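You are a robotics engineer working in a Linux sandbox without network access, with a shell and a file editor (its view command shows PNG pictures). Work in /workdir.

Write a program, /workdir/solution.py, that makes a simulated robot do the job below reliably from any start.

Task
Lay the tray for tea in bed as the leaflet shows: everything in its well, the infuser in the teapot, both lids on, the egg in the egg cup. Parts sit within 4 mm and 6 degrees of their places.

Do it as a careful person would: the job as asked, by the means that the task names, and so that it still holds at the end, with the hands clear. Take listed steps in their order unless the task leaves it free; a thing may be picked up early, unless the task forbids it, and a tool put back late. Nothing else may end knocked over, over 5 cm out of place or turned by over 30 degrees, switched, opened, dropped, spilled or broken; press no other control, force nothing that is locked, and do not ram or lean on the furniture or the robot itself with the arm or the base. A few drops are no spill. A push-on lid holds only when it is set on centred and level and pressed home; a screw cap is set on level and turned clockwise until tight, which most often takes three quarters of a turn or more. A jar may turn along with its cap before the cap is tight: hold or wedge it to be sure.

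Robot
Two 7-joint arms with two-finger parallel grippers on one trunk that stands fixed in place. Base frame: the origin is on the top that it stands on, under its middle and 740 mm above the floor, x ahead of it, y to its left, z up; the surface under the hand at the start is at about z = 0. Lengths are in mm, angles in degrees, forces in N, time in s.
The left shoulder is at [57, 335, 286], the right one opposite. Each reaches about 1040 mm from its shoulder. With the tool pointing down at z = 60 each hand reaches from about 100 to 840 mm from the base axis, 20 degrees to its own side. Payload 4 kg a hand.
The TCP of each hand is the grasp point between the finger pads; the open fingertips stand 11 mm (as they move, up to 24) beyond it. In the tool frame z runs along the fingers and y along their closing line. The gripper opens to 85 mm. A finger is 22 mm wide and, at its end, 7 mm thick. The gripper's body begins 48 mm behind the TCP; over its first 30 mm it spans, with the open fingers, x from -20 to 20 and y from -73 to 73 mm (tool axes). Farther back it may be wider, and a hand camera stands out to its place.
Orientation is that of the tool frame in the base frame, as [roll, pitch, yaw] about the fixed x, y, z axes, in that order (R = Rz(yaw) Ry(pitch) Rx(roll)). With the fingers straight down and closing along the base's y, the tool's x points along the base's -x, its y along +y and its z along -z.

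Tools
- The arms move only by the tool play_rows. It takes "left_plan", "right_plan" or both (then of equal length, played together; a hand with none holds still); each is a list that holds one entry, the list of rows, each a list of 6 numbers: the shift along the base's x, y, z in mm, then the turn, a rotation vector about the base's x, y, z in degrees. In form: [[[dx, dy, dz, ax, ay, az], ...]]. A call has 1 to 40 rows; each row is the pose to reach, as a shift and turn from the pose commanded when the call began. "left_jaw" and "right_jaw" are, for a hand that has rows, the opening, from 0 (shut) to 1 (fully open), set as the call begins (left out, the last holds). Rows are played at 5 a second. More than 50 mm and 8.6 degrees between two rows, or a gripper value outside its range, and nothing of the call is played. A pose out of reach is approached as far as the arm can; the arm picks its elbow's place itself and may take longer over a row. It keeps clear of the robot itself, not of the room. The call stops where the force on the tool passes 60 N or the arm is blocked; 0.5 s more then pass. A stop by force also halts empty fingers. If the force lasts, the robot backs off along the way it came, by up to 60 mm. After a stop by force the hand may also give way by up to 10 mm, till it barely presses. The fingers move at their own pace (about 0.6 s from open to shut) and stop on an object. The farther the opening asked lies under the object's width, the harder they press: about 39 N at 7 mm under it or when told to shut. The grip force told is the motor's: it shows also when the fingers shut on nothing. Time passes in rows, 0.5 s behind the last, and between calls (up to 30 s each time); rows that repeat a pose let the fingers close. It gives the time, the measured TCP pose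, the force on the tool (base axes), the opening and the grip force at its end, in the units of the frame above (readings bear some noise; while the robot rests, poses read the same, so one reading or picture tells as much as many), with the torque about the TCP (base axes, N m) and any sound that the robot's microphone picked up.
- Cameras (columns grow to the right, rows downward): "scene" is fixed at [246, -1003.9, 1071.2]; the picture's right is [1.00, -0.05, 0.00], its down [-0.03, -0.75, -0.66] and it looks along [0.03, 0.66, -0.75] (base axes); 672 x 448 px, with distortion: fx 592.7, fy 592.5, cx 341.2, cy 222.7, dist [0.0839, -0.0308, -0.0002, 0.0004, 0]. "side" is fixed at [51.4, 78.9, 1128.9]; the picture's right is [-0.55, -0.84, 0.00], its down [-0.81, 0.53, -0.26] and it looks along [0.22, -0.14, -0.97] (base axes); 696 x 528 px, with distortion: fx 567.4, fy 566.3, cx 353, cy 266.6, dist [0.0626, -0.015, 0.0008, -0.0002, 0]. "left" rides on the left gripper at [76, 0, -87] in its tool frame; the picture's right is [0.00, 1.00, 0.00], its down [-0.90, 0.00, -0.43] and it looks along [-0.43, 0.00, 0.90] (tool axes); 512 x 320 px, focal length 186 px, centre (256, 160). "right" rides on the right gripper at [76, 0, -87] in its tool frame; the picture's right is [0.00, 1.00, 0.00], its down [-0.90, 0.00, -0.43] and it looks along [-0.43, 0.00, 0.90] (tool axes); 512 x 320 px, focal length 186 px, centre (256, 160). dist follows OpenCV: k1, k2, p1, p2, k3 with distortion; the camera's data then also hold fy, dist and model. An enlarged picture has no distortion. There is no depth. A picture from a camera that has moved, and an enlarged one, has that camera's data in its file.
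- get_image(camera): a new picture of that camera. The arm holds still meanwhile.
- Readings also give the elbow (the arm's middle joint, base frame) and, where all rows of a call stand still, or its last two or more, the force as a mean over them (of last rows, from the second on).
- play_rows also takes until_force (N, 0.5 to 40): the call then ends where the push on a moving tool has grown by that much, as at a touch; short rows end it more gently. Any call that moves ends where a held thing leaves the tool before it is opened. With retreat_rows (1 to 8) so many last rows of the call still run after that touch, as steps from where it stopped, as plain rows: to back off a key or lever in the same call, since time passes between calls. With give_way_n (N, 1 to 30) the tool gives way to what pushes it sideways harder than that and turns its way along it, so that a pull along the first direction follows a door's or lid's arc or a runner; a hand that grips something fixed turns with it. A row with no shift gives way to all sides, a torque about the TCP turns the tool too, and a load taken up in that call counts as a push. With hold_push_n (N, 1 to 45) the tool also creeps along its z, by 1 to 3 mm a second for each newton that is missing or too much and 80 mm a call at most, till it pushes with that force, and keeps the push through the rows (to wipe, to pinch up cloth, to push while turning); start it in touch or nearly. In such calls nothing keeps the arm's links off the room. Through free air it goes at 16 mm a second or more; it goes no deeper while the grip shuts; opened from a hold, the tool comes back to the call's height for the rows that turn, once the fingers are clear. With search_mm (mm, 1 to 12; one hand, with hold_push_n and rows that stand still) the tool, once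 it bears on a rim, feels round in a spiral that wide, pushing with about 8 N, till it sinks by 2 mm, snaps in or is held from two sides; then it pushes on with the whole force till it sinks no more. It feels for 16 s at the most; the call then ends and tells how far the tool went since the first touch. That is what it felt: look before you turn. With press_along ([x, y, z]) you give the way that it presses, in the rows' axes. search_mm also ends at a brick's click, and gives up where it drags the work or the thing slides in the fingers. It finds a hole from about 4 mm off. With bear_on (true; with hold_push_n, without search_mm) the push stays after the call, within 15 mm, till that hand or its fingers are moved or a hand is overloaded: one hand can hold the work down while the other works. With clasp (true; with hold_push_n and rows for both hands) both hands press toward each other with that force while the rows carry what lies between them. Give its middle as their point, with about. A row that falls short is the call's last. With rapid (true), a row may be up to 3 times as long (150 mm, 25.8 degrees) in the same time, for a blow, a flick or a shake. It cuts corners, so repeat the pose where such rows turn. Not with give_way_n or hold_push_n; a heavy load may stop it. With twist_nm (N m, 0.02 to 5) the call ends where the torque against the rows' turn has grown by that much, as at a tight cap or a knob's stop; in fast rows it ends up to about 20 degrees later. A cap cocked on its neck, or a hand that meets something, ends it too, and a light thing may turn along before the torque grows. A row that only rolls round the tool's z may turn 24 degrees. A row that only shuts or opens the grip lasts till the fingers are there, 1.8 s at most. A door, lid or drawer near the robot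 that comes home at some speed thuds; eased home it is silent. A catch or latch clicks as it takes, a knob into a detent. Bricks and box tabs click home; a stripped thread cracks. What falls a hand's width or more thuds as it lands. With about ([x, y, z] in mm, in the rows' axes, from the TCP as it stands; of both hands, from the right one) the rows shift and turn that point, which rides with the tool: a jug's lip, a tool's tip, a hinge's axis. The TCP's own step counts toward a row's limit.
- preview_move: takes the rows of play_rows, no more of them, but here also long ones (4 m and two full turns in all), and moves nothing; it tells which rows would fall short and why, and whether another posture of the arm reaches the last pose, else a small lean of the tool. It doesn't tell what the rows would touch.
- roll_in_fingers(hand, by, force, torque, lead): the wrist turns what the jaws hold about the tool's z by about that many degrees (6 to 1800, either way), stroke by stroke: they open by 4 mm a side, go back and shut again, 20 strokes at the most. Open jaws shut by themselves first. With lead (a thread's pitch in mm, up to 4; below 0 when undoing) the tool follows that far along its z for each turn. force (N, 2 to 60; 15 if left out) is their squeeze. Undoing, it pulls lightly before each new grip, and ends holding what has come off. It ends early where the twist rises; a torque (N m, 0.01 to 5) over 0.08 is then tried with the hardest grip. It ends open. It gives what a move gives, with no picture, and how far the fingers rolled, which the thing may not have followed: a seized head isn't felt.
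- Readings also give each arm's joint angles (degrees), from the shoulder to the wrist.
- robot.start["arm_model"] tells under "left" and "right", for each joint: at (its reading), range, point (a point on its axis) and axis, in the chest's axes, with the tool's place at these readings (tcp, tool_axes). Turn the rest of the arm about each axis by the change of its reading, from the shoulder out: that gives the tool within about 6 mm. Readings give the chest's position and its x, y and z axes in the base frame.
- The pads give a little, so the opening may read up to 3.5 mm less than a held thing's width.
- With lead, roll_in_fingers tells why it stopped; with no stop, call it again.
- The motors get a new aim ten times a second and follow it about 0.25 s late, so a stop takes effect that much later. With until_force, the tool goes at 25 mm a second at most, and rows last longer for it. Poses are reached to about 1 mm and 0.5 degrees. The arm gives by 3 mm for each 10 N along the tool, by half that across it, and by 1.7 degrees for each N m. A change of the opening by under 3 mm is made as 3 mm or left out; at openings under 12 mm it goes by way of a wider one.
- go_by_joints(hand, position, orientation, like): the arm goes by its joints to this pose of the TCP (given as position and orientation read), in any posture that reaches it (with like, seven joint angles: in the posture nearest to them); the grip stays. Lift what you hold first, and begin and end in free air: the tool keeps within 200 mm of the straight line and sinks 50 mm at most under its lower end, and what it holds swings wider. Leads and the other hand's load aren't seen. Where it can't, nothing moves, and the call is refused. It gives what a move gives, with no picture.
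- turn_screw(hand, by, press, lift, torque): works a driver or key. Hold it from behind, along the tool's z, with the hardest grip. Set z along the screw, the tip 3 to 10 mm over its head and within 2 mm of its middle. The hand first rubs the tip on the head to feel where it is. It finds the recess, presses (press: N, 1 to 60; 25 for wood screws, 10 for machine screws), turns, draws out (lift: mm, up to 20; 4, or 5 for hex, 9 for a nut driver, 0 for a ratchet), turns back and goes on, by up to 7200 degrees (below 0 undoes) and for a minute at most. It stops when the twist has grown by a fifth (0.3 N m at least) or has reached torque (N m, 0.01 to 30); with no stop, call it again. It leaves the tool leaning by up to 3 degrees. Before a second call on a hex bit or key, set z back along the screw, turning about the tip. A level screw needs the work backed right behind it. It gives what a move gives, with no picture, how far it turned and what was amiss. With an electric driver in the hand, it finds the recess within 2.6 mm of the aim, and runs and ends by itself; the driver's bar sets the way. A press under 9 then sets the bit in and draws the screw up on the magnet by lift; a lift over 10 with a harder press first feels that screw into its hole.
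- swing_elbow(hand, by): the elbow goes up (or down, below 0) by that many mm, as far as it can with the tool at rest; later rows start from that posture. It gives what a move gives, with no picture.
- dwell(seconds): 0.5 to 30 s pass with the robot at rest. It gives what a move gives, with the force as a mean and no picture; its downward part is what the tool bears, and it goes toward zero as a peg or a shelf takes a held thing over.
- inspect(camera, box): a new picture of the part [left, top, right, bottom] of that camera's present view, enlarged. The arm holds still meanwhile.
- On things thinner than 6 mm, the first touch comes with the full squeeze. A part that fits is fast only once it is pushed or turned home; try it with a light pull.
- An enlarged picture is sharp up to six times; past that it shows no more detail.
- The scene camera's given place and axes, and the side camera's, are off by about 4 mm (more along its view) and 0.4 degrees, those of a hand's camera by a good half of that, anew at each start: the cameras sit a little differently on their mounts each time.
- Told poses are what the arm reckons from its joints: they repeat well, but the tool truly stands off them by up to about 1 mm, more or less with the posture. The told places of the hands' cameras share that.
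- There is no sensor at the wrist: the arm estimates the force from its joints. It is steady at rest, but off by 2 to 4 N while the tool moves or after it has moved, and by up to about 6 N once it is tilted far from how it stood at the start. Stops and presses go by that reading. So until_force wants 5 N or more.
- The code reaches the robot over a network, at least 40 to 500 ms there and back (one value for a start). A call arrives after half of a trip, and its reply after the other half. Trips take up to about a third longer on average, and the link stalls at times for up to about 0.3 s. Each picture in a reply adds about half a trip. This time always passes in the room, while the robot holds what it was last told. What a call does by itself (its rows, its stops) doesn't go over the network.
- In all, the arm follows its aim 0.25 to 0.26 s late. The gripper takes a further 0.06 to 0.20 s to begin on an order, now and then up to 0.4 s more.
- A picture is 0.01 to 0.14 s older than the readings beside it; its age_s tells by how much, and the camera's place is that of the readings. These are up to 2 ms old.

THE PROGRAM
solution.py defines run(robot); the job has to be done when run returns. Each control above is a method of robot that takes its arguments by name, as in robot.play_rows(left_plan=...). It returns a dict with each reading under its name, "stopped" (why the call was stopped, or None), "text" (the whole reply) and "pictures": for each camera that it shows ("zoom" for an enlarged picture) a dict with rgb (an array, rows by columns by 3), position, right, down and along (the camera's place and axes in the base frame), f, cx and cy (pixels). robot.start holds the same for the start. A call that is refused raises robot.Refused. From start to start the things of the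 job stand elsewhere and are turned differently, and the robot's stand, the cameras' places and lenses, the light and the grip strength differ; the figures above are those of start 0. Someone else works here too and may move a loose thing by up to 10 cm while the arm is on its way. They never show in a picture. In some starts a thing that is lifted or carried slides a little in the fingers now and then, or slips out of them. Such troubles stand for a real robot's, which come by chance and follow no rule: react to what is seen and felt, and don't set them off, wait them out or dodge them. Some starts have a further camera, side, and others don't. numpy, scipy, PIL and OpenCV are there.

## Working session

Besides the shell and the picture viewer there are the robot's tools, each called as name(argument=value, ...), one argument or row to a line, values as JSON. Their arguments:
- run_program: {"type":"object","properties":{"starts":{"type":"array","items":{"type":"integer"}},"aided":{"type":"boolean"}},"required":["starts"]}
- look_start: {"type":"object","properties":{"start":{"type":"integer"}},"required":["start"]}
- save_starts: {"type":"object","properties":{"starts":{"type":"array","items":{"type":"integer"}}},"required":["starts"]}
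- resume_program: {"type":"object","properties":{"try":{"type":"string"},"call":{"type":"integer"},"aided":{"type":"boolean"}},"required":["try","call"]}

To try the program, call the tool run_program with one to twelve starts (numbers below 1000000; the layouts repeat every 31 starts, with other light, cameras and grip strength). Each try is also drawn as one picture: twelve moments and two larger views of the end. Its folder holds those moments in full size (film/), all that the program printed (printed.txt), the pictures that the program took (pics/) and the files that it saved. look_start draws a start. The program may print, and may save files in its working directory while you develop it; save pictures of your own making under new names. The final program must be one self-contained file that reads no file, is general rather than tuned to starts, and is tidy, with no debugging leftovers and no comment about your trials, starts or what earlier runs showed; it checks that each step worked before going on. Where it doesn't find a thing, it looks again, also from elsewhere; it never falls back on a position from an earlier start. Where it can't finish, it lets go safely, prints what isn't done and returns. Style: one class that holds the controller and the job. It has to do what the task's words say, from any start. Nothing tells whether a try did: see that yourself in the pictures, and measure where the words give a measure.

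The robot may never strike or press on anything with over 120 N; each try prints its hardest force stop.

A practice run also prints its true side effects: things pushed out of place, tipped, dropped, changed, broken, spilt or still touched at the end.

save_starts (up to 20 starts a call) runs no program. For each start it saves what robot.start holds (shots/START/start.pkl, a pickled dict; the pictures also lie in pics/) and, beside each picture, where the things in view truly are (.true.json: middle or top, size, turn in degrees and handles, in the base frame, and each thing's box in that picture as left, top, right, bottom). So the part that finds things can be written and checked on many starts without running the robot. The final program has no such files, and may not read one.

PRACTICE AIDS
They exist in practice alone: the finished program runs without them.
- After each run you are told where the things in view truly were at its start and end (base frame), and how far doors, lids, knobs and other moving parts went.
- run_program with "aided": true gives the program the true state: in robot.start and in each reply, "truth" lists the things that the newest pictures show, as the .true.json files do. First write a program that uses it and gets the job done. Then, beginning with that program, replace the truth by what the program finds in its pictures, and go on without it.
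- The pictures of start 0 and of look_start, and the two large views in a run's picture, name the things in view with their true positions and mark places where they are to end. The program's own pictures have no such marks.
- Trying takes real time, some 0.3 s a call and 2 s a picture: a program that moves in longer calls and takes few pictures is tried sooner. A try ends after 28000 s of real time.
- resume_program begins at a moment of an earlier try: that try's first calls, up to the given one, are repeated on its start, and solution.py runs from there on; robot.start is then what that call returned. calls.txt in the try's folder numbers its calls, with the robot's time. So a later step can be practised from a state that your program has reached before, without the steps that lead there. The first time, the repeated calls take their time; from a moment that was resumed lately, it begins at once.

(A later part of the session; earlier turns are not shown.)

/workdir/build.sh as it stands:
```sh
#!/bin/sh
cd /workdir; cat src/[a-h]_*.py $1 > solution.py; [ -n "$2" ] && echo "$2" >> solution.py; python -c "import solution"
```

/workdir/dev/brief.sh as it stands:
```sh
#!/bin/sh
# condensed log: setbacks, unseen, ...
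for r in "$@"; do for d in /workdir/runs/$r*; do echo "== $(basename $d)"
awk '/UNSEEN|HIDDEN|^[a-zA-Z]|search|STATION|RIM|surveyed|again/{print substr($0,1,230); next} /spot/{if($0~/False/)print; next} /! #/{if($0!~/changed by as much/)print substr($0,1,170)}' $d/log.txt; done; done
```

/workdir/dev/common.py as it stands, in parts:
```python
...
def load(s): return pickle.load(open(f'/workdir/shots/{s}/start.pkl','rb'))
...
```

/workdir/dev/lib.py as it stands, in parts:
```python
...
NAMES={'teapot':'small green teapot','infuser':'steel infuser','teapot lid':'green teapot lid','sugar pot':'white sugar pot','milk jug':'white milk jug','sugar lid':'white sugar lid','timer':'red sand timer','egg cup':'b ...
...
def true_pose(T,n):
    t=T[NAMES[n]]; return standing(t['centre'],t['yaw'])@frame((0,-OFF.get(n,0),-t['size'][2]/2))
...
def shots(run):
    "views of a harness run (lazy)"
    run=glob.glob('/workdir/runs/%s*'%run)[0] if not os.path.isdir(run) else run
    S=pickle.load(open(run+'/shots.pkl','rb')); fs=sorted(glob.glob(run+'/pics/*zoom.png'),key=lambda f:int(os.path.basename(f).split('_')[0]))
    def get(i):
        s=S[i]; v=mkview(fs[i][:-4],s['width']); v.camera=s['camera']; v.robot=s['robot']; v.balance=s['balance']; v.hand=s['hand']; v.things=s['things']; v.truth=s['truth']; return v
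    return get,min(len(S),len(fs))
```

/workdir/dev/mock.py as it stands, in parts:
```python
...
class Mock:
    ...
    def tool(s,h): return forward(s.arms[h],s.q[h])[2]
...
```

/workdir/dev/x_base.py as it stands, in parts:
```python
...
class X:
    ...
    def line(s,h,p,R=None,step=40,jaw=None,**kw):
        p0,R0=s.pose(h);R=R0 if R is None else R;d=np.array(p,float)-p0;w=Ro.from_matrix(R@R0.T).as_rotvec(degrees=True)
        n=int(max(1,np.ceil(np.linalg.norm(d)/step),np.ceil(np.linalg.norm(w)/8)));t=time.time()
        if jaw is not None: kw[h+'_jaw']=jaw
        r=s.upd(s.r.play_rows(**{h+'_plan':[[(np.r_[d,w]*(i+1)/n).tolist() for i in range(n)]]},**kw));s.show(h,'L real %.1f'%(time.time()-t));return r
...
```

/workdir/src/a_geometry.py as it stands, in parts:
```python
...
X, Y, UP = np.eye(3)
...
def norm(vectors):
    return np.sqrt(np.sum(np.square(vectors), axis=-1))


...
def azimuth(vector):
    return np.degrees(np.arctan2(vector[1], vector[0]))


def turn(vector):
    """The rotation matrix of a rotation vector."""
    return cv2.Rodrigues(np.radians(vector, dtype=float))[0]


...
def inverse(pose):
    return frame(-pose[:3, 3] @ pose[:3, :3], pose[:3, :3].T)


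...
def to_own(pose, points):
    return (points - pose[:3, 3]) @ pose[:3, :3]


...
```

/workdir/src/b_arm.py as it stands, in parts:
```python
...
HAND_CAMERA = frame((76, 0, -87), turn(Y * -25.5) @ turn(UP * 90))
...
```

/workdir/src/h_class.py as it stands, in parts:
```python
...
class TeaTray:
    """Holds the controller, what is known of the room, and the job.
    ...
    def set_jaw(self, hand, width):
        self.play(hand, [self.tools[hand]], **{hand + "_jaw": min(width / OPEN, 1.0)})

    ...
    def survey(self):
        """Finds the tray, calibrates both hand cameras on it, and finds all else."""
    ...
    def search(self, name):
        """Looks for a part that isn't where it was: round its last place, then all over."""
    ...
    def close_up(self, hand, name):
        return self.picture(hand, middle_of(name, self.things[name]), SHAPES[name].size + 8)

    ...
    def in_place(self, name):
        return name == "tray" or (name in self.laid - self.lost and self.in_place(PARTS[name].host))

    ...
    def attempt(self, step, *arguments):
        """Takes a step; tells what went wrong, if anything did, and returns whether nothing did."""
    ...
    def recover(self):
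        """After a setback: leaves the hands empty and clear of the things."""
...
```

run_program(
  starts=[1009,1011,1012,1013,1014,1015,1016,1017,1018,1019],
  aided=true,
)

```text
start 1009: the program ran to its end; ended at 618 s after 330 calls; force stops 0; side effects: none; picture: runs/031_start1009/film.png
truly, at the start (base frame, mm): bamboo bed tray middle [313.0, 35.0, 18.0], turned -90.0 degrees; small green teapot middle [389.0, -245.0, 54.0], turned 12.0 degrees; yellow cup middle [390.0, 350.0, 42.0], turned 180.0 degrees; white milk jug middle [463.0, -443.0, 34.0], turned 105.0 degrees; white sugar pot middle [347.0, -417.0, 29.0], turned 41.0 degrees; blue egg cup middle [99.0, 459.0, 23.0], turned 92.0 degrees; red sand timer middle [308.0, 385.0, 47.0], turned 38.0 degrees; steel infuser middle [141.0, -228.0, 28.0], turned -61.0 degrees; green teapot lid middle [269.0, -403.0, 24.0], turned 99.0 degrees; white sugar lid middle [238.0, 285.0, 24.0], turned 180.0 degrees; boiled egg middle [363.0, 475.0, 27.0], turned 134.0 degrees; tea tray leaflet middle [593.0, 83.0, 133.0], turned -94.0 degrees; white egg board middle [318.0, 340.0, 10.0], turned -90.0 degrees; white china board middle [348.0, -289.0, 4.0], turned 12.0 degrees
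truly, at the end (base frame, mm): bamboo bed tray middle [313.0, 35.0, 18.0], turned -90.0 degrees; small green teapot middle [359.0, 98.0, 52.0], turned -89.0 degrees; yellow cup middle [276.0, -53.0, 40.0], turned -90.0 degrees; white milk jug middle [388.0, -33.0, 40.0], turned -89.0 degrees; white sugar pot middle [376.0, -100.0, 31.0], turned -90.0 degrees; blue egg cup middle [248.0, 66.0, 29.0], turned -13.0 degrees; red sand timer middle [247.0, 150.0, 45.0], turned -90.0 degrees; steel infuser middle [357.0, 95.0, 74.0], turned -8.0 degrees; green teapot lid middle [357.0, 96.0, 110.0], turned 174.0 degrees; white sugar lid middle [374.0, -100.0, 65.0], turned 133.0 degrees; boiled egg middle [248.0, 65.0, 53.0], turned 27.0 degrees; white egg board middle [318.0, 340.0, 10.0], turned -90.0 degrees; white china board middle [348.0, -289.0, 4.0], turned 12.0 degrees
[]

start 1011: the program ran to its end; ended at 476 s after 275 calls; force stops 0; side effects: none; picture: runs/031_start1011/film.png
truly, at the start (base frame, mm): bamboo bed tray middle [313.0, -15.0, 18.0], turned -90.0 degrees; small green teapot middle [389.0, -277.0, 54.0], turned 12.0 degrees; yellow cup middle [413.0, 279.0, 42.0], turned -11.0 degrees; white milk jug middle [621.0, -398.0, 34.0], turned 56.0 degrees; white sugar pot middle [356.0, -486.0, 25.0], turned 170.0 degrees; blue egg cup middle [320.0, 237.0, 31.0], turned 177.0 degrees; red sand timer middle [314.0, 310.0, 47.0], turned -98.0 degrees; steel infuser middle [489.0, -481.0, 28.0], turned -89.0 degrees; green teapot lid middle [242.0, -436.0, 24.0], turned -143.0 degrees; white sugar lid middle [292.0, 377.0, 24.0], turned -4.0 degrees; boiled egg middle [377.0, 424.0, 27.0], turned 54.0 degrees;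 tea tray leaflet middle [613.0, -32.0, 133.0], turned -92.0 degrees; white egg board middle [324.0, 297.0, 10.0], turned -93.0 degrees; white china board middle [347.0, -320.0, 4.0], turned 12.0 degrees; succulent middle [670.0, 515.0, 53.0], turned -160.0 degrees
truly, at the end (base frame, mm): bamboo bed tray middle [313.0, -15.0, 18.0], turned -90.0 degrees; small green teapot middle [360.0, 47.0, 52.0], turned -89.0 degrees; yellow cup middle [277.0, -103.0, 40.0], turned -89.0 degrees; white milk jug middle [388.0, -82.0, 40.0], turned -90.0 degrees; white sugar pot middle [376.0, -150.0, 31.0], turned -90.0 degrees; blue egg cup middle [247.0, 16.0, 29.0], turned 132.0 degrees; red sand timer middle [247.0, 100.0, 45.0], turned -90.0 degrees; steel infuser middle [360.0, 45.0, 74.0], turned -13.0 degrees; green teapot lid middle [359.0, 46.0, 110.0], turned -53.0 degrees; white sugar lid middle [376.0, -151.0, 65.0], turned -34.0 degrees; boiled egg middle [247.0, 14.0, 53.0], turned -20.0 degrees; white egg board middle [324.0, 297.0, 10.0], turned -93.0 degrees; white china board middle [347.0, -320.0, 4.0], turned 12.0 degrees
[]

start 1012: the program ran to its end; ended at 472 s after 286 calls; force stops 0; side effects: none; picture: runs/031_start1012/film.png
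truly, at the start (base frame, mm): bamboo bed tray middle [334.0, -13.0, 18.0], turned -87.0 degrees; small green teapot middle [394.0, -308.0, 54.0], turned 13.0 degrees; yellow cup middle [390.0, 300.0, 42.0], turned 180.0 degrees; white milk jug middle [348.0, -501.0, 34.0], turned 146.0 degrees; white sugar pot middle [453.0, -458.0, 29.0], turned 103.0 degrees; blue egg cup middle [505.0, 269.0, 23.0], turned -97.0 degrees; red sand timer middle [288.0, 295.0, 47.0], turned 180.0 degrees; steel infuser middle [130.0, -131.0, 28.0], turned -106.0 degrees; green teapot lid middle [194.0, -468.0, 16.0], turned -44.0 degrees; white sugar lid middle [437.0, 419.0, 16.0], turned -140.0 degrees; boiled egg middle [226.0, 453.0, 19.0], turned 149.0 degrees; white china board middle [354.0, -352.0, 4.0], turned 13.0 degrees; tea tray leaflet middle [601.0, -1.0, 133.0], turned -88.0 degrees; white egg board middle [318.0, 290.0, 10.0], turned -90.0 degrees
truly, at the end (base frame, mm): bamboo bed tray middle [334.0, -13.0, 18.0], turned -87.0 degrees; small green teapot middle [377.0, 52.0, 52.0], turned -86.0 degrees; yellow cup middle [302.0, -102.0, 40.0], turned -86.0 degrees; white milk jug middle [413.0, -76.0, 40.0], turned -87.0 degrees; white sugar pot middle [405.0, -144.0, 31.0], turned -88.0 degrees; blue egg cup middle [267.0, 14.0, 29.0], turned -153.0 degrees; red sand timer middle [262.0, 97.0, 45.0], turned 152.0 degrees; steel infuser middle [379.0, 51.0, 74.0], turned -65.0 degrees; green teapot lid middle [379.0, 51.0, 110.0], turned 64.0 degrees; white sugar lid middle [405.0, -143.0, 65.0], turned 148.0 degrees; boiled egg middle [268.0, 13.0, 53.0], turned 79.0 degrees; white egg board middle [318.0, 290.0, 10.0], turned -90.0 degrees; white china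 board middle [354.0, -352.0, 4.0], turned 13.0 degrees
[]

start 1013: the program ran to its end; ended at 510 s after 314 calls; force stops 0; side effects: none; picture: runs/031_start1013/film.png
truly, at the start (base frame, mm): bamboo bed tray middle [313.0, -15.0, 18.0], turned -90.0 degrees; small green teapot middle [384.0, -361.0, 54.0], turned 4.0 degrees; yellow cup middle [390.0, 300.0, 42.0], turned 180.0 degrees; white milk jug middle [649.0, -286.0, 34.0], turned -39.0 degrees; white sugar pot middle [411.0, -476.0, 31.0], turned -138.0 degrees; blue egg cup middle [318.0, 230.0, 31.0], turned 180.0 degrees; red sand timer middle [288.0, 295.0, 47.0], turned 180.0 degrees; steel infuser middle [225.0, -303.0, 36.0], turned -48.0 degrees; green teapot lid middle [146.0, -151.0, 16.0], turned 1.0 degrees; white sugar lid middle [189.0, 472.0, 16.0], turned -83.0 degrees; boiled egg middle [127.0, 254.0, 27.0], turned -174.0 degrees; tea tray leaflet middle [586.0, 20.0, 133.0], turned -86.0 degrees; white egg board middle [318.0, 290.0, 10.0], turned -90.0 degrees; white china board middle [384.0, -368.0, 4.0], turned 8.0 degrees
truly, at the end (base frame, mm): bamboo bed tray middle [313.0, -15.0, 18.0], turned -90.0 degrees; small green teapot middle [359.0, 47.0, 52.0], turned -90.0 degrees; yellow cup middle [276.0, -103.0, 40.0], turned -90.0 degrees; white milk jug middle [388.0, -82.0, 40.0], turned -90.0 degrees; white sugar pot middle [375.0, -151.0, 31.0], turned -90.0 degrees; blue egg cup middle [247.0, 16.0, 29.0], turned 137.0 degrees; red sand timer middle [248.0, 99.0, 45.0], turned 150.0 degrees; steel infuser middle [360.0, 44.0, 74.0], turned -18.0 degrees; green teapot lid middle [360.0, 45.0, 110.0], turned 31.0 degrees; white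 sugar lid middle [375.0, -151.0, 65.0], turned -158.0 degrees; boiled egg middle [247.0, 15.0, 53.0], turned 173.0 degrees; white egg board middle [318.0, 290.0, 10.0], turned -90.0 degrees; white china board middle [384.0, -368.0, 4.0], turned 8.0 degrees
[]

start 1014: the program ran to its end; ended at 423 s after 274 calls; force stops 0; side effects: none; picture: runs/031_start1014/film.png
truly, at the start (base frame, mm): bamboo bed tray middle [326.0, 38.0, 18.0], turned -89.0 degrees; small green teapot middle [389.0, -227.0, 54.0], turned 12.0 degrees; yellow cup middle [406.0, 358.0, 42.0], turned 179.0 degrees; white milk jug middle [470.0, -413.0, 34.0], turned -176.0 degrees; white sugar pot middle [593.0, -255.0, 25.0], turned -78.0 degrees; blue egg cup middle [304.0, 429.0, 31.0], turned 134.0 degrees; red sand timer middle [307.0, 309.0, 47.0], turned -47.0 degrees; steel infuser middle [209.0, -233.0, 36.0], turned 141.0 degrees; green teapot lid middle [272.0, -381.0, 24.0], turned 61.0 degrees; white sugar lid middle [225.0, 338.0, 24.0], turned 88.0 degrees; boiled egg middle [402.0, 470.0, 27.0], turned -42.0 degrees; white egg board middle [334.0, 349.0, 10.0], turned -91.0 degrees; tea tray leaflet middle [602.0, 40.0, 133.0], turned -90.0 degrees; succulent middle [670.0, 565.0, 53.0], turned -160.0 degrees; white china board middle [347.0, -270.0, 4.0], turned 12.0 degrees
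truly, at the end (base frame, mm): bamboo bed tray middle [326.0, 38.0, 18.0], turned -89.0 degrees; small green teapot middle [370.0, 101.0, 52.0], turned -88.0 degrees; yellow cup middle [290.0, -51.0, 40.0], turned -89.0 degrees; white milk jug middle [403.0, -28.0, 40.0], turned -89.0 degrees; white sugar pot middle [392.0, -96.0, 31.0], turned -87.0 degrees; blue egg cup middle [259.0, 67.0, 29.0], turned 74.0 degrees; red sand timer middle [257.0, 150.0, 45.0], turned -88.0 degrees; steel infuser middle [372.0, 102.0, 74.0], turned 177.0 degrees; green teapot lid middle [371.0, 102.0, 110.0], turned 124.0 degrees; white sugar lid middle [391.0, -96.0, 65.0], turned 15.0 degrees; boiled egg middle [260.0, 66.0, 53.0], turned -135.0 degrees; white egg board middle [334.0, 349.0, 10.0], turned -91.0 degrees
[]

start 1015: the program ran to its end; ended at 590 s after 318 calls; force stops 0; side effects: none; picture: runs/031_start1015/film.png
truly, at the start (base frame, mm): bamboo bed tray middle [313.0, -15.0, 18.0], turned -90.0 degrees; small green teapot middle [389.0, -277.0, 54.0], turned 12.0 degrees; yellow cup middle [390.0, 300.0, 42.0], turned 180.0 degrees; white milk jug middle [270.0, -429.0, 42.0], turned 39.0 degrees; white sugar pot middle [610.0, -282.0, 25.0], turned -169.0 degrees; blue egg cup middle [318.0, 230.0, 31.0], turned 180.0 degrees; red sand timer middle [288.0, 295.0, 47.0], turned 180.0 degrees; steel infuser middle [168.0, -297.0, 33.0], turned 71.0 degrees; green teapot lid middle [126.0, -198.0, 16.0], turned 175.0 degrees; white sugar lid middle [187.0, 278.0, 22.0], turned 67.0 degrees; boiled egg middle [300.0, 420.0, 19.0], turned 112.0 degrees; tea tray leaflet middle [595.0, -15.0, 133.0], turned -90.0 degrees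; white egg board middle [318.0, 290.0, 10.0], turned -90.0 degrees; white china board middle [347.0, -320.0, 4.0], turned 12.0 degrees; succulent middle [670.0, 515.0, 53.0], turned -160.0 degrees
truly, at the end (base frame, mm): bamboo bed tray middle [313.0, -15.0, 18.0], turned -90.0 degrees; small green teapot middle [359.0, 48.0, 52.0], turned -89.0 degrees; yellow cup middle [276.0, -103.0, 40.0], turned -90.0 degrees; white milk jug middle [387.0, -83.0, 40.0], turned -90.0 degrees; white sugar pot middle [377.0, -152.0, 31.0], turned -86.0 degrees; blue egg cup middle [247.0, 16.0, 29.0], turned 135.0 degrees; red sand timer middle [247.0, 100.0, 45.0], turned 150.0 degrees; steel infuser middle [361.0, 46.0, 73.0], turned 112.0 degrees; green teapot lid middle [360.0, 46.0, 109.0], turned -155.0 degrees; white sugar lid middle [376.0, -151.0, 65.0], turned 6.0 degrees; boiled egg middle [247.0, 15.0, 53.0], turned 62.0 degrees; white egg board middle [318.0, 290.0, 10.0], turned -90.0 degrees; white china board middle [347.0, -320.0, 4.0], turned 12.0 degrees
[]

start 1016: the program ran to its end; ended at 510 s after 285 calls; force stops 0; side effects: none; picture: runs/031_start1016/film.png
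truly, at the start (base frame, mm): bamboo bed tray middle [316.0, -63.0, 18.0], turned -91.0 degrees; small green teapot middle [396.0, -341.0, 54.0], turned 14.0 degrees; yellow cup middle [390.0, 250.0, 42.0], turned 180.0 degrees; white milk jug middle [586.0, -312.0, 34.0], turned 26.0 degrees; white sugar pot middle [357.0, -448.0, 33.0], turned 14.0 degrees; blue egg cup middle [318.0, 180.0, 31.0], turned 180.0 degrees; red sand timer middle [288.0, 245.0, 47.0], turned 180.0 degrees; steel infuser middle [473.0, -530.0, 28.0], turned 27.0 degrees; green teapot lid middle [242.0, -499.0, 24.0], turned 26.0 degrees; white sugar lid middle [238.0, 185.0, 24.0], turned 180.0 degrees; boiled egg middle [263.0, 337.0, 35.0], turned -29.0 degrees; tea tray leaflet middle [583.0, -24.0, 133.0], turned -94.0 degrees; white egg board middle [318.0, 240.0, 10.0], turned -90.0 degrees; white china board middle [357.0, -386.0, 4.0], turned 14.0 degrees; succulent middle [670.0, 465.0, 53.0], turned -160.0 degrees
truly, at the end (base frame, mm): bamboo bed tray middle [316.0, -63.0, 18.0], turned -91.0 degrees; small green teapot middle [364.0, 0.0, 52.0], turned -90.0 degrees; yellow cup middle [278.0, -150.0, 40.0], turned -91.0 degrees; white milk jug middle [389.0, -131.0, 40.0], turned -90.0 degrees; white sugar pot middle [376.0, -198.0, 31.0], turned -92.0 degrees; blue egg cup middle [251.0, -31.0, 29.0], turned 150.0 degrees; red sand timer middle [252.0, 53.0, 45.0], turned 151.0 degrees; steel infuser middle [366.0, 1.0, 74.0], turned 105.0 degrees; green teapot lid middle [366.0, 1.0, 110.0], turned 115.0 degrees; white sugar lid middle [376.0, -199.0, 65.0], turned 134.0 degrees; boiled egg middle [251.0, -33.0, 53.0], turned -95.0 degrees; white egg board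 middle [318.0, 240.0, 10.0], turned -90.0 degrees; white china board middle [357.0, -386.0, 4.0], turned 14.0 degrees
[]

start 1017: the program ran to its end; ended at 702 s after 372 calls; force stops 0; side effects: none; picture: runs/031_start1017/film.png
truly, at the start (base frame, mm): bamboo bed tray middle [313.0, 35.0, 18.0], turned -90.0 degrees; small green teapot middle [392.0, -258.0, 54.0], turned 10.0 degrees; yellow cup middle [390.0, 350.0, 42.0], turned 180.0 degrees; white milk jug middle [619.0, -263.0, 34.0], turned -116.0 degrees; white sugar pot middle [227.0, -268.0, 33.0], turned 104.0 degrees; blue egg cup middle [318.0, 280.0, 31.0], turned 180.0 degrees; red sand timer middle [288.0, 345.0, 47.0], turned 180.0 degrees; steel infuser middle [215.0, -438.0, 33.0], turned -18.0 degrees; green teapot lid middle [332.0, -462.0, 16.0], turned -93.0 degrees; white sugar lid middle [238.0, 285.0, 24.0], turned 180.0 degrees; boiled egg middle [322.0, 500.0, 19.0], turned -1.0 degrees; tea tray leaflet middle [587.0, 37.0, 133.0], turned -91.0 degrees; white egg board middle [318.0, 340.0, 10.0], turned -90.0 degrees; succulent middle [670.0, 565.0, 53.0], turned -160.0 degrees; white china board middle [349.0, -300.0, 4.0], turned 10.0 degrees
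truly, at the end (base frame, mm): bamboo bed tray middle [313.0, 35.0, 18.0], turned -90.0 degrees; small green teapot middle [359.0, 97.0, 52.0], turned -90.0 degrees; yellow cup middle [276.0, -54.0, 40.0], turned -90.0 degrees; white milk jug middle [387.0, -33.0, 40.0], turned -90.0 degrees; white sugar pot middle [376.0, -101.0, 31.0], turned -90.0 degrees; blue egg cup middle [247.0, 65.0, 29.0], turned 135.0 degrees; red sand timer middle [247.0, 150.0, 45.0], turned 150.0 degrees; steel infuser middle [360.0, 96.0, 73.0], turned 92.0 degrees; green teapot lid middle [359.0, 96.0, 109.0], turned -18.0 degrees; white sugar lid middle [375.0, -102.0, 65.0], turned 165.0 degrees; boiled egg middle [248.0, 64.0, 53.0], turned 88.0 degrees; white egg board middle [318.0, 340.0, 10.0], turned -90.0 degrees; white china board middle [349.0, -300.0, 4.0], turned 10.0 degrees
[]

start 1018: the program ran to its end; ended at 573 s after 320 calls; force stops 0; side effects: none; picture: runs/031_start1018/film.png
truly, at the start (base frame, mm): bamboo bed tray middle [313.0, -65.0, 18.0], turned -90.0 degrees; small green teapot middle [388.0, -327.0, 54.0], turned 12.0 degrees; yellow cup middle [390.0, 250.0, 42.0], turned 180.0 degrees; white milk jug middle [471.0, -407.0, 42.0], turned -78.0 degrees; white sugar pot middle [490.0, -518.0, 25.0], turned -141.0 degrees; blue egg cup middle [391.0, 364.0, 23.0], turned 168.0 degrees; red sand timer middle [281.0, 276.0, 47.0], turned -115.0 degrees; steel infuser middle [198.0, -374.0, 36.0], turned -56.0 degrees; green teapot lid middle [342.0, -558.0, 16.0], turned 107.0 degrees; white sugar lid middle [238.0, 185.0, 24.0], turned 180.0 degrees; boiled egg middle [192.0, 378.0, 27.0], turned -95.0 degrees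; tea tray leaflet middle [590.0, -15.0, 133.0], turned -83.0 degrees; white china board middle [347.0, -370.0, 4.0], turned 12.0 degrees; white egg board middle [318.0, 240.0, 10.0], turned -90.0 degrees
truly, at the end (base frame, mm): bamboo bed tray middle [313.0, -65.0, 18.0], turned -90.0 degrees; small green teapot middle [360.0, -3.0, 52.0], turned -90.0 degrees; yellow cup middle [275.0, -153.0, 40.0], turned -90.0 degrees; white milk jug middle [388.0, -133.0, 40.0], turned -90.0 degrees; white sugar pot middle [375.0, -200.0, 31.0], turned -91.0 degrees; blue egg cup middle [247.0, -35.0, 29.0], turned 110.0 degrees; red sand timer middle [247.0, 49.0, 45.0], turned 150.0 degrees; steel infuser middle [358.0, -2.0, 74.0], turned 3.0 degrees; green teapot lid middle [358.0, -3.0, 110.0], turned -163.0 degrees; white sugar lid middle [375.0, -201.0, 65.0], turned 155.0 degrees; boiled egg middle [246.0, -36.0, 53.0], turned -175.0 degrees; white egg board middle [318.0, 240.0, 10.0], turned -90.0 degrees; white china board middle [347.0, -370.0, 4.0], turned 12.0 degrees
[]

start 1019: the program ran to its end; ended at 504 s after 314 calls; force stops 0; side effects: none; picture: runs/031_start1019/film.png
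truly, at the start (base frame, mm): bamboo bed tray middle [313.0, -15.0, 18.0], turned -90.0 degrees; small green teapot middle [389.0, -277.0, 54.0], turned 12.0 degrees; yellow cup middle [390.0, 300.0, 42.0], turned 180.0 degrees; white milk jug middle [586.0, -430.0, 34.0], turned -134.0 degrees; white sugar pot middle [359.0, -429.0, 31.0], turned 103.0 degrees; blue egg cup middle [318.0, 230.0, 31.0], turned 180.0 degrees; red sand timer middle [306.0, 324.0, 47.0], turned -132.0 degrees; steel infuser middle [177.0, -265.0, 36.0], turned -114.0 degrees; green teapot lid middle [214.0, -415.0, 24.0], turned -25.0 degrees; white sugar lid middle [328.0, 440.0, 16.0], turned -163.0 degrees; boiled egg middle [169.0, 398.0, 27.0], turned 9.0 degrees; tea tray leaflet middle [608.0, -3.0, 133.0], turned -90.0 degrees; white china board middle [347.0, -320.0, 4.0], turned 12.0 degrees; white egg board middle [318.0, 290.0, 10.0], turned -90.0 degrees
truly, at the end (base frame, mm): bamboo bed tray middle [313.0, -15.0, 18.0], turned -90.0 degrees; small green teapot middle [359.0, 48.0, 52.0], turned -89.0 degrees; yellow cup middle [277.0, -103.0, 40.0], turned -89.0 degrees; white milk jug middle [388.0, -83.0, 40.0], turned -90.0 degrees; white sugar pot middle [375.0, -150.0, 31.0], turned -90.0 degrees; blue egg cup middle [248.0, 15.0, 29.0], turned 135.0 degrees; red sand timer middle [248.0, 99.0, 45.0], turned 152.0 degrees; steel infuser middle [360.0, 47.0, 74.0], turned -71.0 degrees; green teapot lid middle [360.0, 47.0, 110.0], turned 50.0 degrees; white sugar lid middle [375.0, -151.0, 65.0], turned 121.0 degrees; boiled egg middle [247.0, 14.0, 53.0], turned -77.0 degrees; white egg board middle [318.0, 290.0, 10.0], turned -90.0 degrees; white china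 board middle [347.0, -320.0, 4.0], turned 12.0 degrees
[]
```

```bash
cd /workdir && dev/brief.sh 031 | uniq -c | cut -c5-210 | grep -v "surveyed\|HIDDEN\|^  1 end\|is laid"; grep -n "milk jug" runs/031_start1009/log.txt | cut -c1-150 | head -30
```

```text
  1 == 031_start1009
  1       ! #196 stopped in row 5 (left hand): the held thing left the tool; the commanded pose is now the  
  1 lay('timer',): the left arm was stopped: stopped in row 5 (left hand): the held thing left the tool; the commanded pose is now the measured one
  1   357 #197 p84 search timer
  1 lay('timer',): no grasp takes it to its place
  1 TRUE teapot 1.0/1/0, infuser 2.9/0/0, teapot lid 2.3/-0/0, sugar pot 1.0/0/0, milk jug 0.0/1/0, sugar lid 1.1/-0/0, timer 0.0/0/0, egg cup 1.5/0/0, egg 1.0/-0/0, cup 0.5/0/0
  1 == 031_start1011
  1 lay('timer',): it stands otherwise than planned
  1 TRUE teapot 1.0/1/0, infuser 2.3/0/0, teapot lid 1.1/0/0, sugar pot 1.0/0/0, milk jug 1.0/0/0, sugar lid 1.5/0/0, timer 0.0/0/0, egg cup 1.1/-0/0, egg 1.0/0/1, cup 1.5/1/0
  1 == 031_start1012
  1 TRUE teapot 0.7/1/0, infuser 2.4/-0/0, teapot lid 2.4/-0/0, sugar pot 2.1/-1/0, milk jug 1.1/0/0, sugar lid 2.6/-0/0, timer 1.4/-1/0, egg cup 0.9/0/0, egg 1.6/-0/2, cup 1.2/1/0
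  1 == 031_start1013
  1   412 #251 p109 pick egg left (45, 0, 0) yaw 0 RIM
  1 TRUE teapot 0.0/0/0, infuser 3.2/0/0, teapot lid 2.3/-0/0, sugar pot 1.0/0/0, milk jug 1.0/0/0, sugar lid 1.1/0/0, timer 1.4/0/0, egg cup 1.1/-0/0, egg 0.0/-0/0, cup 0.5/0/0
  1 == 031_start1014
  1 TRUE teapot 0.9/1/0, infuser 1.7/-0/0, teapot lid 1.3/-0/0, sugar pot 1.7/2/0, milk jug 1.1/0/0, sugar lid 0.8/0/0, timer 2.1/1/0, egg cup 0.7/-0/0, egg 1.0/0/0, cup 0.4/0/0
  1 == 031_start1015
  1 TRUE teapot 1.0/1/0, infuser 2.3/-0/0, teapot lid 1.5/0/0, sugar pot 2.8/4/0, milk jug 1.0/0/0, sugar lid 1.5/0/0, timer 0.0/0/0, egg cup 1.1/-0/0, egg 0.0/-0/0, cup 0.5/0/0
  1 == 031_start1016
  1 TRUE teapot 2.0/1/0, infuser 4.1/-0/0 BAD, teapot lid 4.1/-0/0 BAD, sugar pot 1.1/-1/0, milk jug 1.5/1/0, sugar lid 0.6/-0/0, timer 0.1/2/0, egg cup 1.1/-0/0, egg 1.2/0/2, cup 1.1/0/0
  1 == 031_start1017
  1         p95 egg UNSEEN s0.27 c0.37 n73 tilt 13.0 [325.5 490.    2. ] ERR [ 2.3 -4.1  9.3] yaw -0.0 ttilt 98 ?
  1 lay('egg',): the egg isn't where it was
  1   397 #218 p96 search egg
  1         p99 egg UNSEEN s0.31 c0.44 n76 tilt 50.3 [324.1 478.4   7.2] ERR [ 1.3 -0.8  5.5] yaw -0.0 ttilt 98 ?
  1 lay('egg',): the egg isn't where it was
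  1   409 #226 p100 search egg
  1         p103 egg UNSEEN s0.38 c0.42 n67 tilt 61.4 [326.1 476.5   9.5] ERR [0.8 0.  3.4] yaw -0.0 ttilt 98 ?
  1 lay('egg',): the egg isn't where it was
  1   427 #236 p104 search egg
  1   454 #250 p109 pick egg left (0, -105, 0) yaw 0 STATION
  1         p128 egg UNSEEN s0.28 c0.49 n219 tilt 14.0 off [-20.   -1.4   7.3 -15.4] ERR [-15.2  -8.4  11.1] yaw -0.0 ttilt 29 ?
  1 lay('egg',): the egg isn't where it was
  1   594 #308 p129 search egg
  1   618 #321 p134 pick egg left (330, 0, 0) yaw 0 RIM
  1 TRUE teapot 0.0/0/0, infuser 1.5/-0/0, teapot lid 1.1/0/0, sugar pot 1.4/0/0, milk jug 1.0/0/0, sugar lid 2.1/-0/0, timer 0.0/0/0, egg cup 0.5/-0/0, egg 1.4/-0/1, cup 1.1/0/0
  1 == 031_start1018
  1       ! #180 MOVED sugar lid [238.0, 185.0, 24.0] -> [294.0, 199.0, 24.0] tilt 0
  1         p78 sugar lid UNSEEN s0.08 c0.87 n139 tilt 0.3 [238.2 185.    8.8] ERR [-58.7 -15.    0.3] yaw -0.0 ttilt 0 
  1 lay('sugar lid',): the sugar lid isn't where it was
  1   339 #182 p79 search sugar lid
  1 TRUE teapot 1.0/0/0, infuser 1.5/0/0, teapot lid 1.1/0/0, sugar pot 0.0/-1/0, milk jug 0.0/0/0, sugar lid 1.1/-0/0, timer 1.0/0/0, egg cup 0.5/-0/0, egg 1.4/0/0, cup 0.5/0/0
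  1 == 031_start1019
  1   425 #258 p111 pick egg left (225, 0, 0) yaw 0 RIM
  1 TRUE teapot 1.0/1/0, infuser 1.1/-0/0, teapot lid 1.1/-0/0, sugar pot 0.0/0/0, milk jug 0.0/0/0, sugar lid 1.1/-0/0, timer 1.4/2/0, egg cup 1.1/-0/0, egg 1.0/0/1, cup 1.5/1/0
7:        p13 milk jug ok s0.63 c0.71 n742 tilt 0.4 [ 471.2 -441.3    3.2] ERR [-0.5 -0.2  3.2] yaw -1.0 ttilt 0 
84:  270 #136 p58 lay milk jug
85:  278 #139 p58 pick milk jug right (225, 0, 0) yaw 0
86:        p59 milk jug ok s0.65 c0.54 n253 tilt 0.2 [ 471.6 -441.1    0.9] ERR [-0.  -0.3  0.9] yaw -0.4 ttilt 0 
87:        p60 milk jug ok s0.64 c0.56 n249 tilt 0.2 [ 471.8 -440.8    1. ] ERR [ 0.1 -0.   1. ] yaw -0.4 ttilt 0 
88:        p61 milk jug ok s0.66 c0.61 n241 tilt 0.2 [ 472.1 -441.     1.6] ERR [ 0.4 -0.2  1.6] yaw -0.5 ttilt 0 
92:        p63 milk jug ok s0.67 c0.65 n226 tilt 0.6 off [-0.8  0.5 49.1 -0.2] ERR [-0.4  1.   1.1] yaw 0.2 ttilt 1 
93:        p65 milk jug ok s0.68 c0.61 n226 tilt 0.3 off [-0.1  0.1 14.1  0.3] ERR [-0.1  0.7  1.1] yaw -0.3 ttilt 0 
95:        p66 milk jug ok s0.67 c0.59 n206 tilt 0.2 off [-0.4  0.2  1.8  0.2] ERR [-0.5  0.5  1.5] yaw -0.3 ttilt 0 
97:        p67 milk jug ok s0.63 c0.56 n240 tilt 0.2 off [1.  0.  1.2 0.4] ERR [-0.1  0.3  0.9] yaw -0.1 ttilt 0 
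206:TRUE teapot 1.0/1/0, infuser 2.9/0/0, teapot lid 2.3/-0/0, sugar pot 1.0/0/0, milk jug 0.0/1/0, sugar lid 1.1/-0/0, timer 0.0/0/0, egg cup 1.5/0/0
```

```bash
cd /workdir && sed -n '/lay teapot$/,/lay sugar pot/p' runs/031_start1016/log.txt | cut -c1-140 | grep -v "jaw\|pick\|carry\| put"; cat > dev/t_inf.py <<'E'
exec(open('/workdir/dev/lib.py').read())
import re
for run in sorted(glob.glob('/workdir/runs/0[23]*')):
    if not os.path.exists(run+'/shots.pkl') or int(os.path.basename(run)[:3])<29: continue
    S=pickle.load(open(run+'/shots.pkl','rb')); L=open(run+'/log.txt').read().split('\n'); plan=None
    for i,l in enumerate(L):
        if ' pick ' in l: plan=l
        if 'release' in l and plan and 'pick infuser ' in plan and 'STATION' not in plan:
            p=int(re.search(r'p(\d+)',l).group(1)); tool=S[p-1]['camera']@inverse(HAND_CAMERA); R=turn(UP*azimuth(tool[:,0]))
            rel=lambda k:((np.array(S[k]['truth'][NAMES['infuser']]['centre'])-S[k]['truth'][NAMES['teapot']]['centre'])@R)[:2]
            z=lambda k:S[k]['truth'][NAMES['infuser']]['centre'][2]
            T=S[-1]['truth']; tp=to_own(true_pose(T,'tray'),np.array(T[NAMES['teapot']]['centre']))[:2]-(-62,46)
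            print(os.path.basename(run)[4:],plan.split('infuser')[1].ljust(28),'entry',rel(p-2).round(1),'low',rel(p-1).round(1),z(p-1),'rel',rel(p).round(1),'end',rel(-1).round(1),'pot',tp.round(1))
E
python dev/t_inf.py
```

```text
   72 #34 p14 lay teapot
        p15 teapot ok s0.64 c0.61 n300 tilt 0.3 [ 396.9 -339.9    8.8] ERR [0.8 1.3 0.8] yaw 0.2 ttilt 0 
        p16 teapot ok s0.64 c0.57 n268 tilt 0.3 [ 396.9 -339.9    8.9] ERR [0.8 1.3 0.9] yaw 0.2 ttilt 0 
        p17 teapot ok s0.63 c0.53 n230 tilt 0.4 [ 396.8 -339.8    9.1] ERR [0.5 1.4 1.1] yaw 0.3 ttilt 0 
        p19 teapot ok s0.63 c0.38 n211 tilt 0.6 off [ 0.4  3.4 49.1  2.4] ERR [1.3 0.6 1.1] yaw -0.4 ttilt 1 
        p21 teapot ok s0.64 c0.33 n208 tilt 0.6 off [-0.2 -0.6 14.4 -0.3] ERR [1.4 1.  0.4] yaw -0.1 ttilt 1 
      ! #51 stopped in row 9 (right hand): the force on the tool changed by as much as was asked; the  
        p22 teapot ok s0.63 c0.34 n209 tilt 0.3 off [0.7 0.6 1.4 0.2] ERR [1.5 0.4 1.5] yaw 0.4 ttilt 1 
  121 #52 p23 release 
        p23 teapot ok s0.67 c0.47 n303 tilt 0.2 off [0.4 1.3 1.  0.7] ERR [1.2 0.1 1.1] yaw -0.1 ttilt 0 
  125 #55 p24 lay infuser
        p25 infuser ok s0.80 c0.70 n214 tilt 0.5 [ 473.7 -529.6   -0.1] ERR [ 0.9  0.3 -0.6] yaw 0.0 ttilt 0 
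        p26 infuser ok s0.84 c0.72 n213 tilt 0.5 [ 473.9 -529.6   -0.1] ERR [ 1.1  0.3 -0.7] yaw 0.0 ttilt 0 
        p27 infuser ok s0.82 c0.70 n219 tilt 0.4 [ 473.7 -529.5   -0.1] ERR [ 0.9  0.4 -0.6] yaw 0.0 ttilt 0 
        p29 infuser ok s0.78 c0.62 n205 tilt 0.1 off [ -0.6  -0.8  73.7 165.4] ERR [0.5 1.2 0.3] yaw -0.0 ttilt 0 
        p29 teapot ok s0.67 c0.35 n199 tilt 0.3 off [1.1 1.1 0.4 0.7] ERR [0.5 0.6 0.5] yaw -0.1 ttilt 0 
        p31 infuser ok s0.80 c0.67 n205 tilt 0.1 off [ -0.2  -0.6  58.1 164.8] ERR [1.  1.5 0.2] yaw -0.0 ttilt 0 
        p31 teapot ok s0.67 c0.31 n190 tilt 0.4 off [1.3 1.  0.3 0.8] ERR [0.9 0.5 0.7] yaw -0.0 ttilt 0 
      ! #74 stopped in row 29 (right hand): the force on the tool changed by as much as was asked; the 
        p32 infuser ok s0.79 c0.69 n147 tilt 0.5 off [ -0.4  -0.1   0.4 164.8] ERR [ 0.7  1.2 -0.4] yaw -0.0 ttilt 0 
  159 #75 p33 release 
        p33 infuser ok s0.86 c0.68 n190 tilt 0.7 off [ -2.6  -0.8  -1.1 164.8] ERR [ 0.7  0.5 -0.9] yaw 0.0 ttilt 0 
  162 #78 p34 lay teapot lid
        p35 teapot lid ok s0.69 c0.75 n162 tilt 1.3 [ 243.  -499.     7.8] ERR [ 1.1  0.3 -0.7] yaw 0.0 ttilt 0 
        p36 teapot lid ok s0.71 c0.65 n162 tilt 0.4 [ 242.9 -498.7    7.8] ERR [ 0.9  0.4 -0.7] yaw 0.0 ttilt 0 
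        p37 teapot lid ok s0.72 c0.47 n146 tilt 0.1 [ 242.8 -498.8    8. ] ERR [ 0.8  0.2 -0.5] yaw -0.0 ttilt 0 
        p39 teapot lid ok s0.74 c0.53 n127 tilt 0.5 off [  -0.8   -0.6   29.3 -179.7] ERR [ 0.9  1.1 -0.6] yaw 0.0 ttilt 1 
        p39 infuser ok s0.71 c0.62 n82 tilt 0.8 off [ -2.4  -1.   -0.8 164.8] ERR [ 0.3  0.8 -0.6] yaw 0.0 ttilt 0 
        p41 teapot lid ok s0.73 c0.57 n127 tilt 0.1 off [  0.6   0.3  13.  179.7] ERR [ 0.3  1.2 -0.6] yaw 0.0 ttilt 0 
        p41 infuser ok s0.80 c0.00 n57 tilt 0.9 off [ -2.5  -0.9  -0.7 164.8] ERR [ 0.4  0.7 -0.5] yaw -0.0 ttilt 0 
        p42 teapot lid ok s0.68 c0.60 n96 tilt 0.3 off [  -0.1   -0.    -0.6 -179.9] ERR [ 0.1  0.6 -0.2] yaw 0.0 ttilt 0 
  191 #96 p43 release 
        p43 teapot lid ok s0.59 c0.88 n134 tilt 0.4 off [  -0.1    0.2   -1.  -179.9] ERR [ 0.2  0.4 -1.5] yaw 0.0 ttilt 0 
  194 #99 p44 lay sugar pot
start15  left (15, -30, 0) yaw 135   entry [-0.4 -1.4] low [ 0.5 -0.9] 77.0 rel [-0.5  0.9] end [-1.   1.7] pot [0. 0.]
start25  right (285, -10, 0) yaw 210 entry [0. 0.] low [0. 0.] 76.0 rel [-2.1  0.7] end [-2.1  0.7] pot [0. 0.]
start27  right (30, -30, 0) yaw 105  entry [0. 0.] low [0. 0.] 75.0 rel [-0.  -2.8] end [-0.  -2.8] pot [0. 0.]
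start28  left (300, 0, 0) yaw 135    entry [1.  0.2] low [1.  0.2] 74.0 rel [-0.7 -1.2] end [-0.7 -1.2] pot [0.6 0.2]
start29  left (315, 0, 0) yaw 120    entry [-0.7 -1.2] low [ 1.2 -0.7] 74.0 rel [ 1.2 -0.7] end [ 1.2 -0.7] pot [-1.  0.]
start30  right (0, -30, 0) yaw 135   entry [0.  1.4] low [ 0.7 -0.7] 77.0 rel [ 2.8 -0. ] end [ 2.8 -0. ] pot [0. 0.]
start1009  left (0, -10, 0) yaw 135    entry [0. 0.] low [0.7 0.7] 74.0 rel [-2.8  0. ] end [-3.5 -0.7] pot [-1.  0.]
start1011  right (345, 0, 0) yaw 165   entry [-0.5  0.9] low [0. 0.] 75.0 rel [-1.7 -1. ] end [-1.7 -1. ] pot [0. 1.]
start1012  left (285, 0, 0) yaw 120    entry [-0.7 -0.7] low [-0.7 -0.7] 75.0 rel [2.2 0.6] end [2.2 0.6] pot [-0.7  0.3]
start1013  left (285, 0, 0) yaw 120    entry [0. 0.] low [0. 0.] 74.0 rel [ 2.8 -1.4] end [ 2.8 -1.4] pot [0. 0.]
start1014  left (285, 0, 0) yaw 120    entry [0. 0.] low [0.7 0.7] 76.0 rel [0.7 2.1] end [0.7 2.1] pot [-0.2 -0.9]
start1015  left (15, -30, 0) yaw 135   entry [-0.9 -0.5] low [-0.9 -0.5] 78.0 rel [-0.7 -2.7] end [-0.7 -2.7] pot [-1.  0.]
start1016  right (330, 0, 0) yaw 165   entry [-1.4 -0. ] low [-0.7 -0.7] 75.0 rel [ 2.1 -0.7] end [ 2.1 -0.7] pot [-1.8  0.9]
start1017  right (285, -10, 0) yaw 210 entry [-0.7  0.7] low [0. 0.] 76.0 rel [-0.  -1.4] end [-0.  -1.4] pot [0. 0.]
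start1018  right (345, -20, 0) yaw 150 entry [-1.4 -1.4] low [-0.7 -0.7] 74.0 rel [-0.7  2.1] end [-0.7  2.1] pot [0. 1.]
start1018  left (270, 0, 0) yaw 150    entry [ 0.5 -0.9] low [ 0.5 -0.9] 74.0 rel [-2.2 -0.2] end [-2.2 -0.2] pot [0. 1.]
start1019  left (345, -10, 0) yaw 135  entry [ 0.4 -1.4] low [0. 0.] 74.0 rel [ 0.4 -1.4] end [ 0.4 -1.4] pot [-1.  0.]
```

```bash
cd /workdir && cat > dev/x_release.py <<'E'


def run(robot):
    import sys; out=sys.stdout; sys.stdout=open("log.txt","w",buffering=1); np.set_printoptions(precision=1,suppress=True,linewidth=190)
    T={}
    class Proxy:
        def __getattr__(s,k):
            f=getattr(robot,k)
            if k in('start','Refused'): return f
            def g(**a):
                r=f(**a)
                for t in r.get('truth') or []: T[t['name']]=t
                return r
            return g
    job=TeaTray(Proxy()); job.survey()
    while not job.in_place('teapot'): job.attempt(job.lay,'teapot')
    rel0=job.release; mode=[None]
    def state(hand):
        job.close_up(hand,'infuser'); R=turn(UP*azimuth(job.tools[hand][:,0])); t=T['steel infuser']
        return '%s t%s w%.1f f%.0f'%((np.subtract(t['centre'],T['small green teapot']['centre'])-(0,0,22))@R,t.get('tilt',0),job.readings[hand+'_gripper_width'],job.readings[hand+'_grasp_force'])
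    def release():
        hand=job.load.hand; line=[mode[0],hand,str(job.load.hold),'F%s'%np.round(job.readings[hand+'_contact_force'],0),state(hand)]; w=job.readings[hand+'_gripper_width']
        for step in MODES[mode[0]]:
            job.set_jaw(hand,w+step); line.append(state(hand))
        rel0(); t=T['steel infuser']; line.append('END %.1f'%norm(np.subtract(t['centre'],T['small green teapot']['centre'])[:2])); print(' | '.join(line))
    job.release=release
    for k in range(CYCLES):
        mode[0]=list(MODES)[k%len(MODES)]; job.laid.discard('infuser'); job.grasps.clear()
        job.unsure.discard('infuser') if k else None
        if not job.attempt(job.lay,'infuser'): job.recover()
E
./build.sh dev/x_release.py "CYCLES=9; MODES={'A':[],'B':[-2,2,5],'C':[3]}"
```

```text
(no output)
```

run_program(
  starts=[1016,1013],
  aided=true,
)

```text
start 1016: the program ran to its end; ended at 437 s after 275 calls; force stops 0; side effects: none; picture: runs/032_start1016/film.png
truly, at the start (base frame, mm): bamboo bed tray middle [316.0, -63.0, 18.0], turned -91.0 degrees; small green teapot middle [396.0, -341.0, 54.0], turned 14.0 degrees; yellow cup middle [390.0, 250.0, 42.0], turned 180.0 degrees; white milk jug middle [586.0, -312.0, 34.0], turned 26.0 degrees; white sugar pot middle [357.0, -448.0, 33.0], turned 14.0 degrees; blue egg cup middle [318.0, 180.0, 31.0], turned 180.0 degrees; red sand timer middle [288.0, 245.0, 47.0], turned 180.0 degrees; steel infuser middle [473.0, -530.0, 28.0], turned 27.0 degrees; green teapot lid middle [242.0, -499.0, 24.0], turned 26.0 degrees; white sugar lid middle [238.0, 185.0, 24.0], turned 180.0 degrees; boiled egg middle [263.0, 337.0, 35.0], turned -29.0 degrees; tea tray leaflet middle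 [583.0, -24.0, 133.0], turned -94.0 degrees; white egg board middle [318.0, 240.0, 10.0], turned -90.0 degrees; white china board middle [357.0, -386.0, 4.0], turned 14.0 degrees; succulent middle [670.0, 465.0, 53.0], turned -160.0 degrees
truly, at the end (base frame, mm): bamboo bed tray middle [316.0, -63.0, 18.0], turned -91.0 degrees; small green teapot middle [363.0, -2.0, 52.0], turned -92.0 degrees; yellow cup middle [390.0, 250.0, 42.0], turned 180.0 degrees; white milk jug middle [586.0, -312.0, 34.0], turned 26.0 degrees; white sugar pot middle [357.0, -448.0, 33.0], turned 14.0 degrees; blue egg cup middle [318.0, 180.0, 31.0], turned 180.0 degrees; red sand timer middle [288.0, 245.0, 47.0], turned 180.0 degrees; steel infuser middle [361.0, -3.0, 74.0], turned 98.0 degrees; green teapot lid middle [242.0, -499.0, 24.0], turned 26.0 degrees; white sugar lid middle [238.0, 185.0, 24.0], turned 180.0 degrees; boiled egg middle [263.0, 337.0, 35.0], turned -29.0 degrees; tea tray leaflet middle [583.0, -24.0, 133.0], turned -94.0 degrees; white egg board middle [318.0, 240.0, 10.0], turned -90.0 degrees; white china board middle [357.0, -386.0, 4.0], turned 14.0 degrees

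start 1013: the program ran to its end; ended at 393 s after 260 calls; force stops 0; side effects: none; picture: runs/032_start1013/film.png
truly, at the start (base frame, mm): bamboo bed tray middle [313.0, -15.0, 18.0], turned -90.0 degrees; small green teapot middle [384.0, -361.0, 54.0], turned 4.0 degrees; yellow cup middle [390.0, 300.0, 42.0], turned 180.0 degrees; white milk jug middle [649.0, -286.0, 34.0], turned -39.0 degrees; white sugar pot middle [411.0, -476.0, 31.0], turned -138.0 degrees; blue egg cup middle [318.0, 230.0, 31.0], turned 180.0 degrees; red sand timer middle [288.0, 295.0, 47.0], turned 180.0 degrees; steel infuser middle [225.0, -303.0, 36.0], turned -48.0 degrees; green teapot lid middle [146.0, -151.0, 16.0], turned 1.0 degrees; white sugar lid middle [189.0, 472.0, 16.0], turned -83.0 degrees; boiled egg middle [127.0, 254.0, 27.0], turned -174.0 degrees; tea tray leaflet middle [586.0, 20.0, 133.0], turned -86.0 degrees; white egg board middle [318.0, 290.0, 10.0], turned -90.0 degrees; white china board middle [384.0, -368.0, 4.0], turned 8.0 degrees
truly, at the end (base frame, mm): bamboo bed tray middle [313.0, -15.0, 18.0], turned -90.0 degrees; small green teapot middle [359.0, 47.0, 52.0], turned -89.0 degrees; yellow cup middle [390.0, 300.0, 42.0], turned 180.0 degrees; white milk jug middle [649.0, -286.0, 34.0], turned -39.0 degrees; white sugar pot middle [411.0, -476.0, 31.0], turned -138.0 degrees; blue egg cup middle [318.0, 230.0, 31.0], turned 180.0 degrees; red sand timer middle [288.0, 295.0, 47.0], turned 180.0 degrees; steel infuser middle [361.0, 47.0, 74.0], turned -21.0 degrees; green teapot lid middle [146.0, -151.0, 16.0], turned 1.0 degrees; white sugar lid middle [189.0, 472.0, 16.0], turned -83.0 degrees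; boiled egg middle [127.0, 254.0, 27.0], turned -174.0 degrees; tea tray leaflet middle [586.0, 20.0, 133.0], turned -86.0 degrees; white egg board middle [318.0, 290.0, 10.0], turned -90.0 degrees; white china board middle [384.0, -368.0, 4.0], turned 8.0 degrees
```

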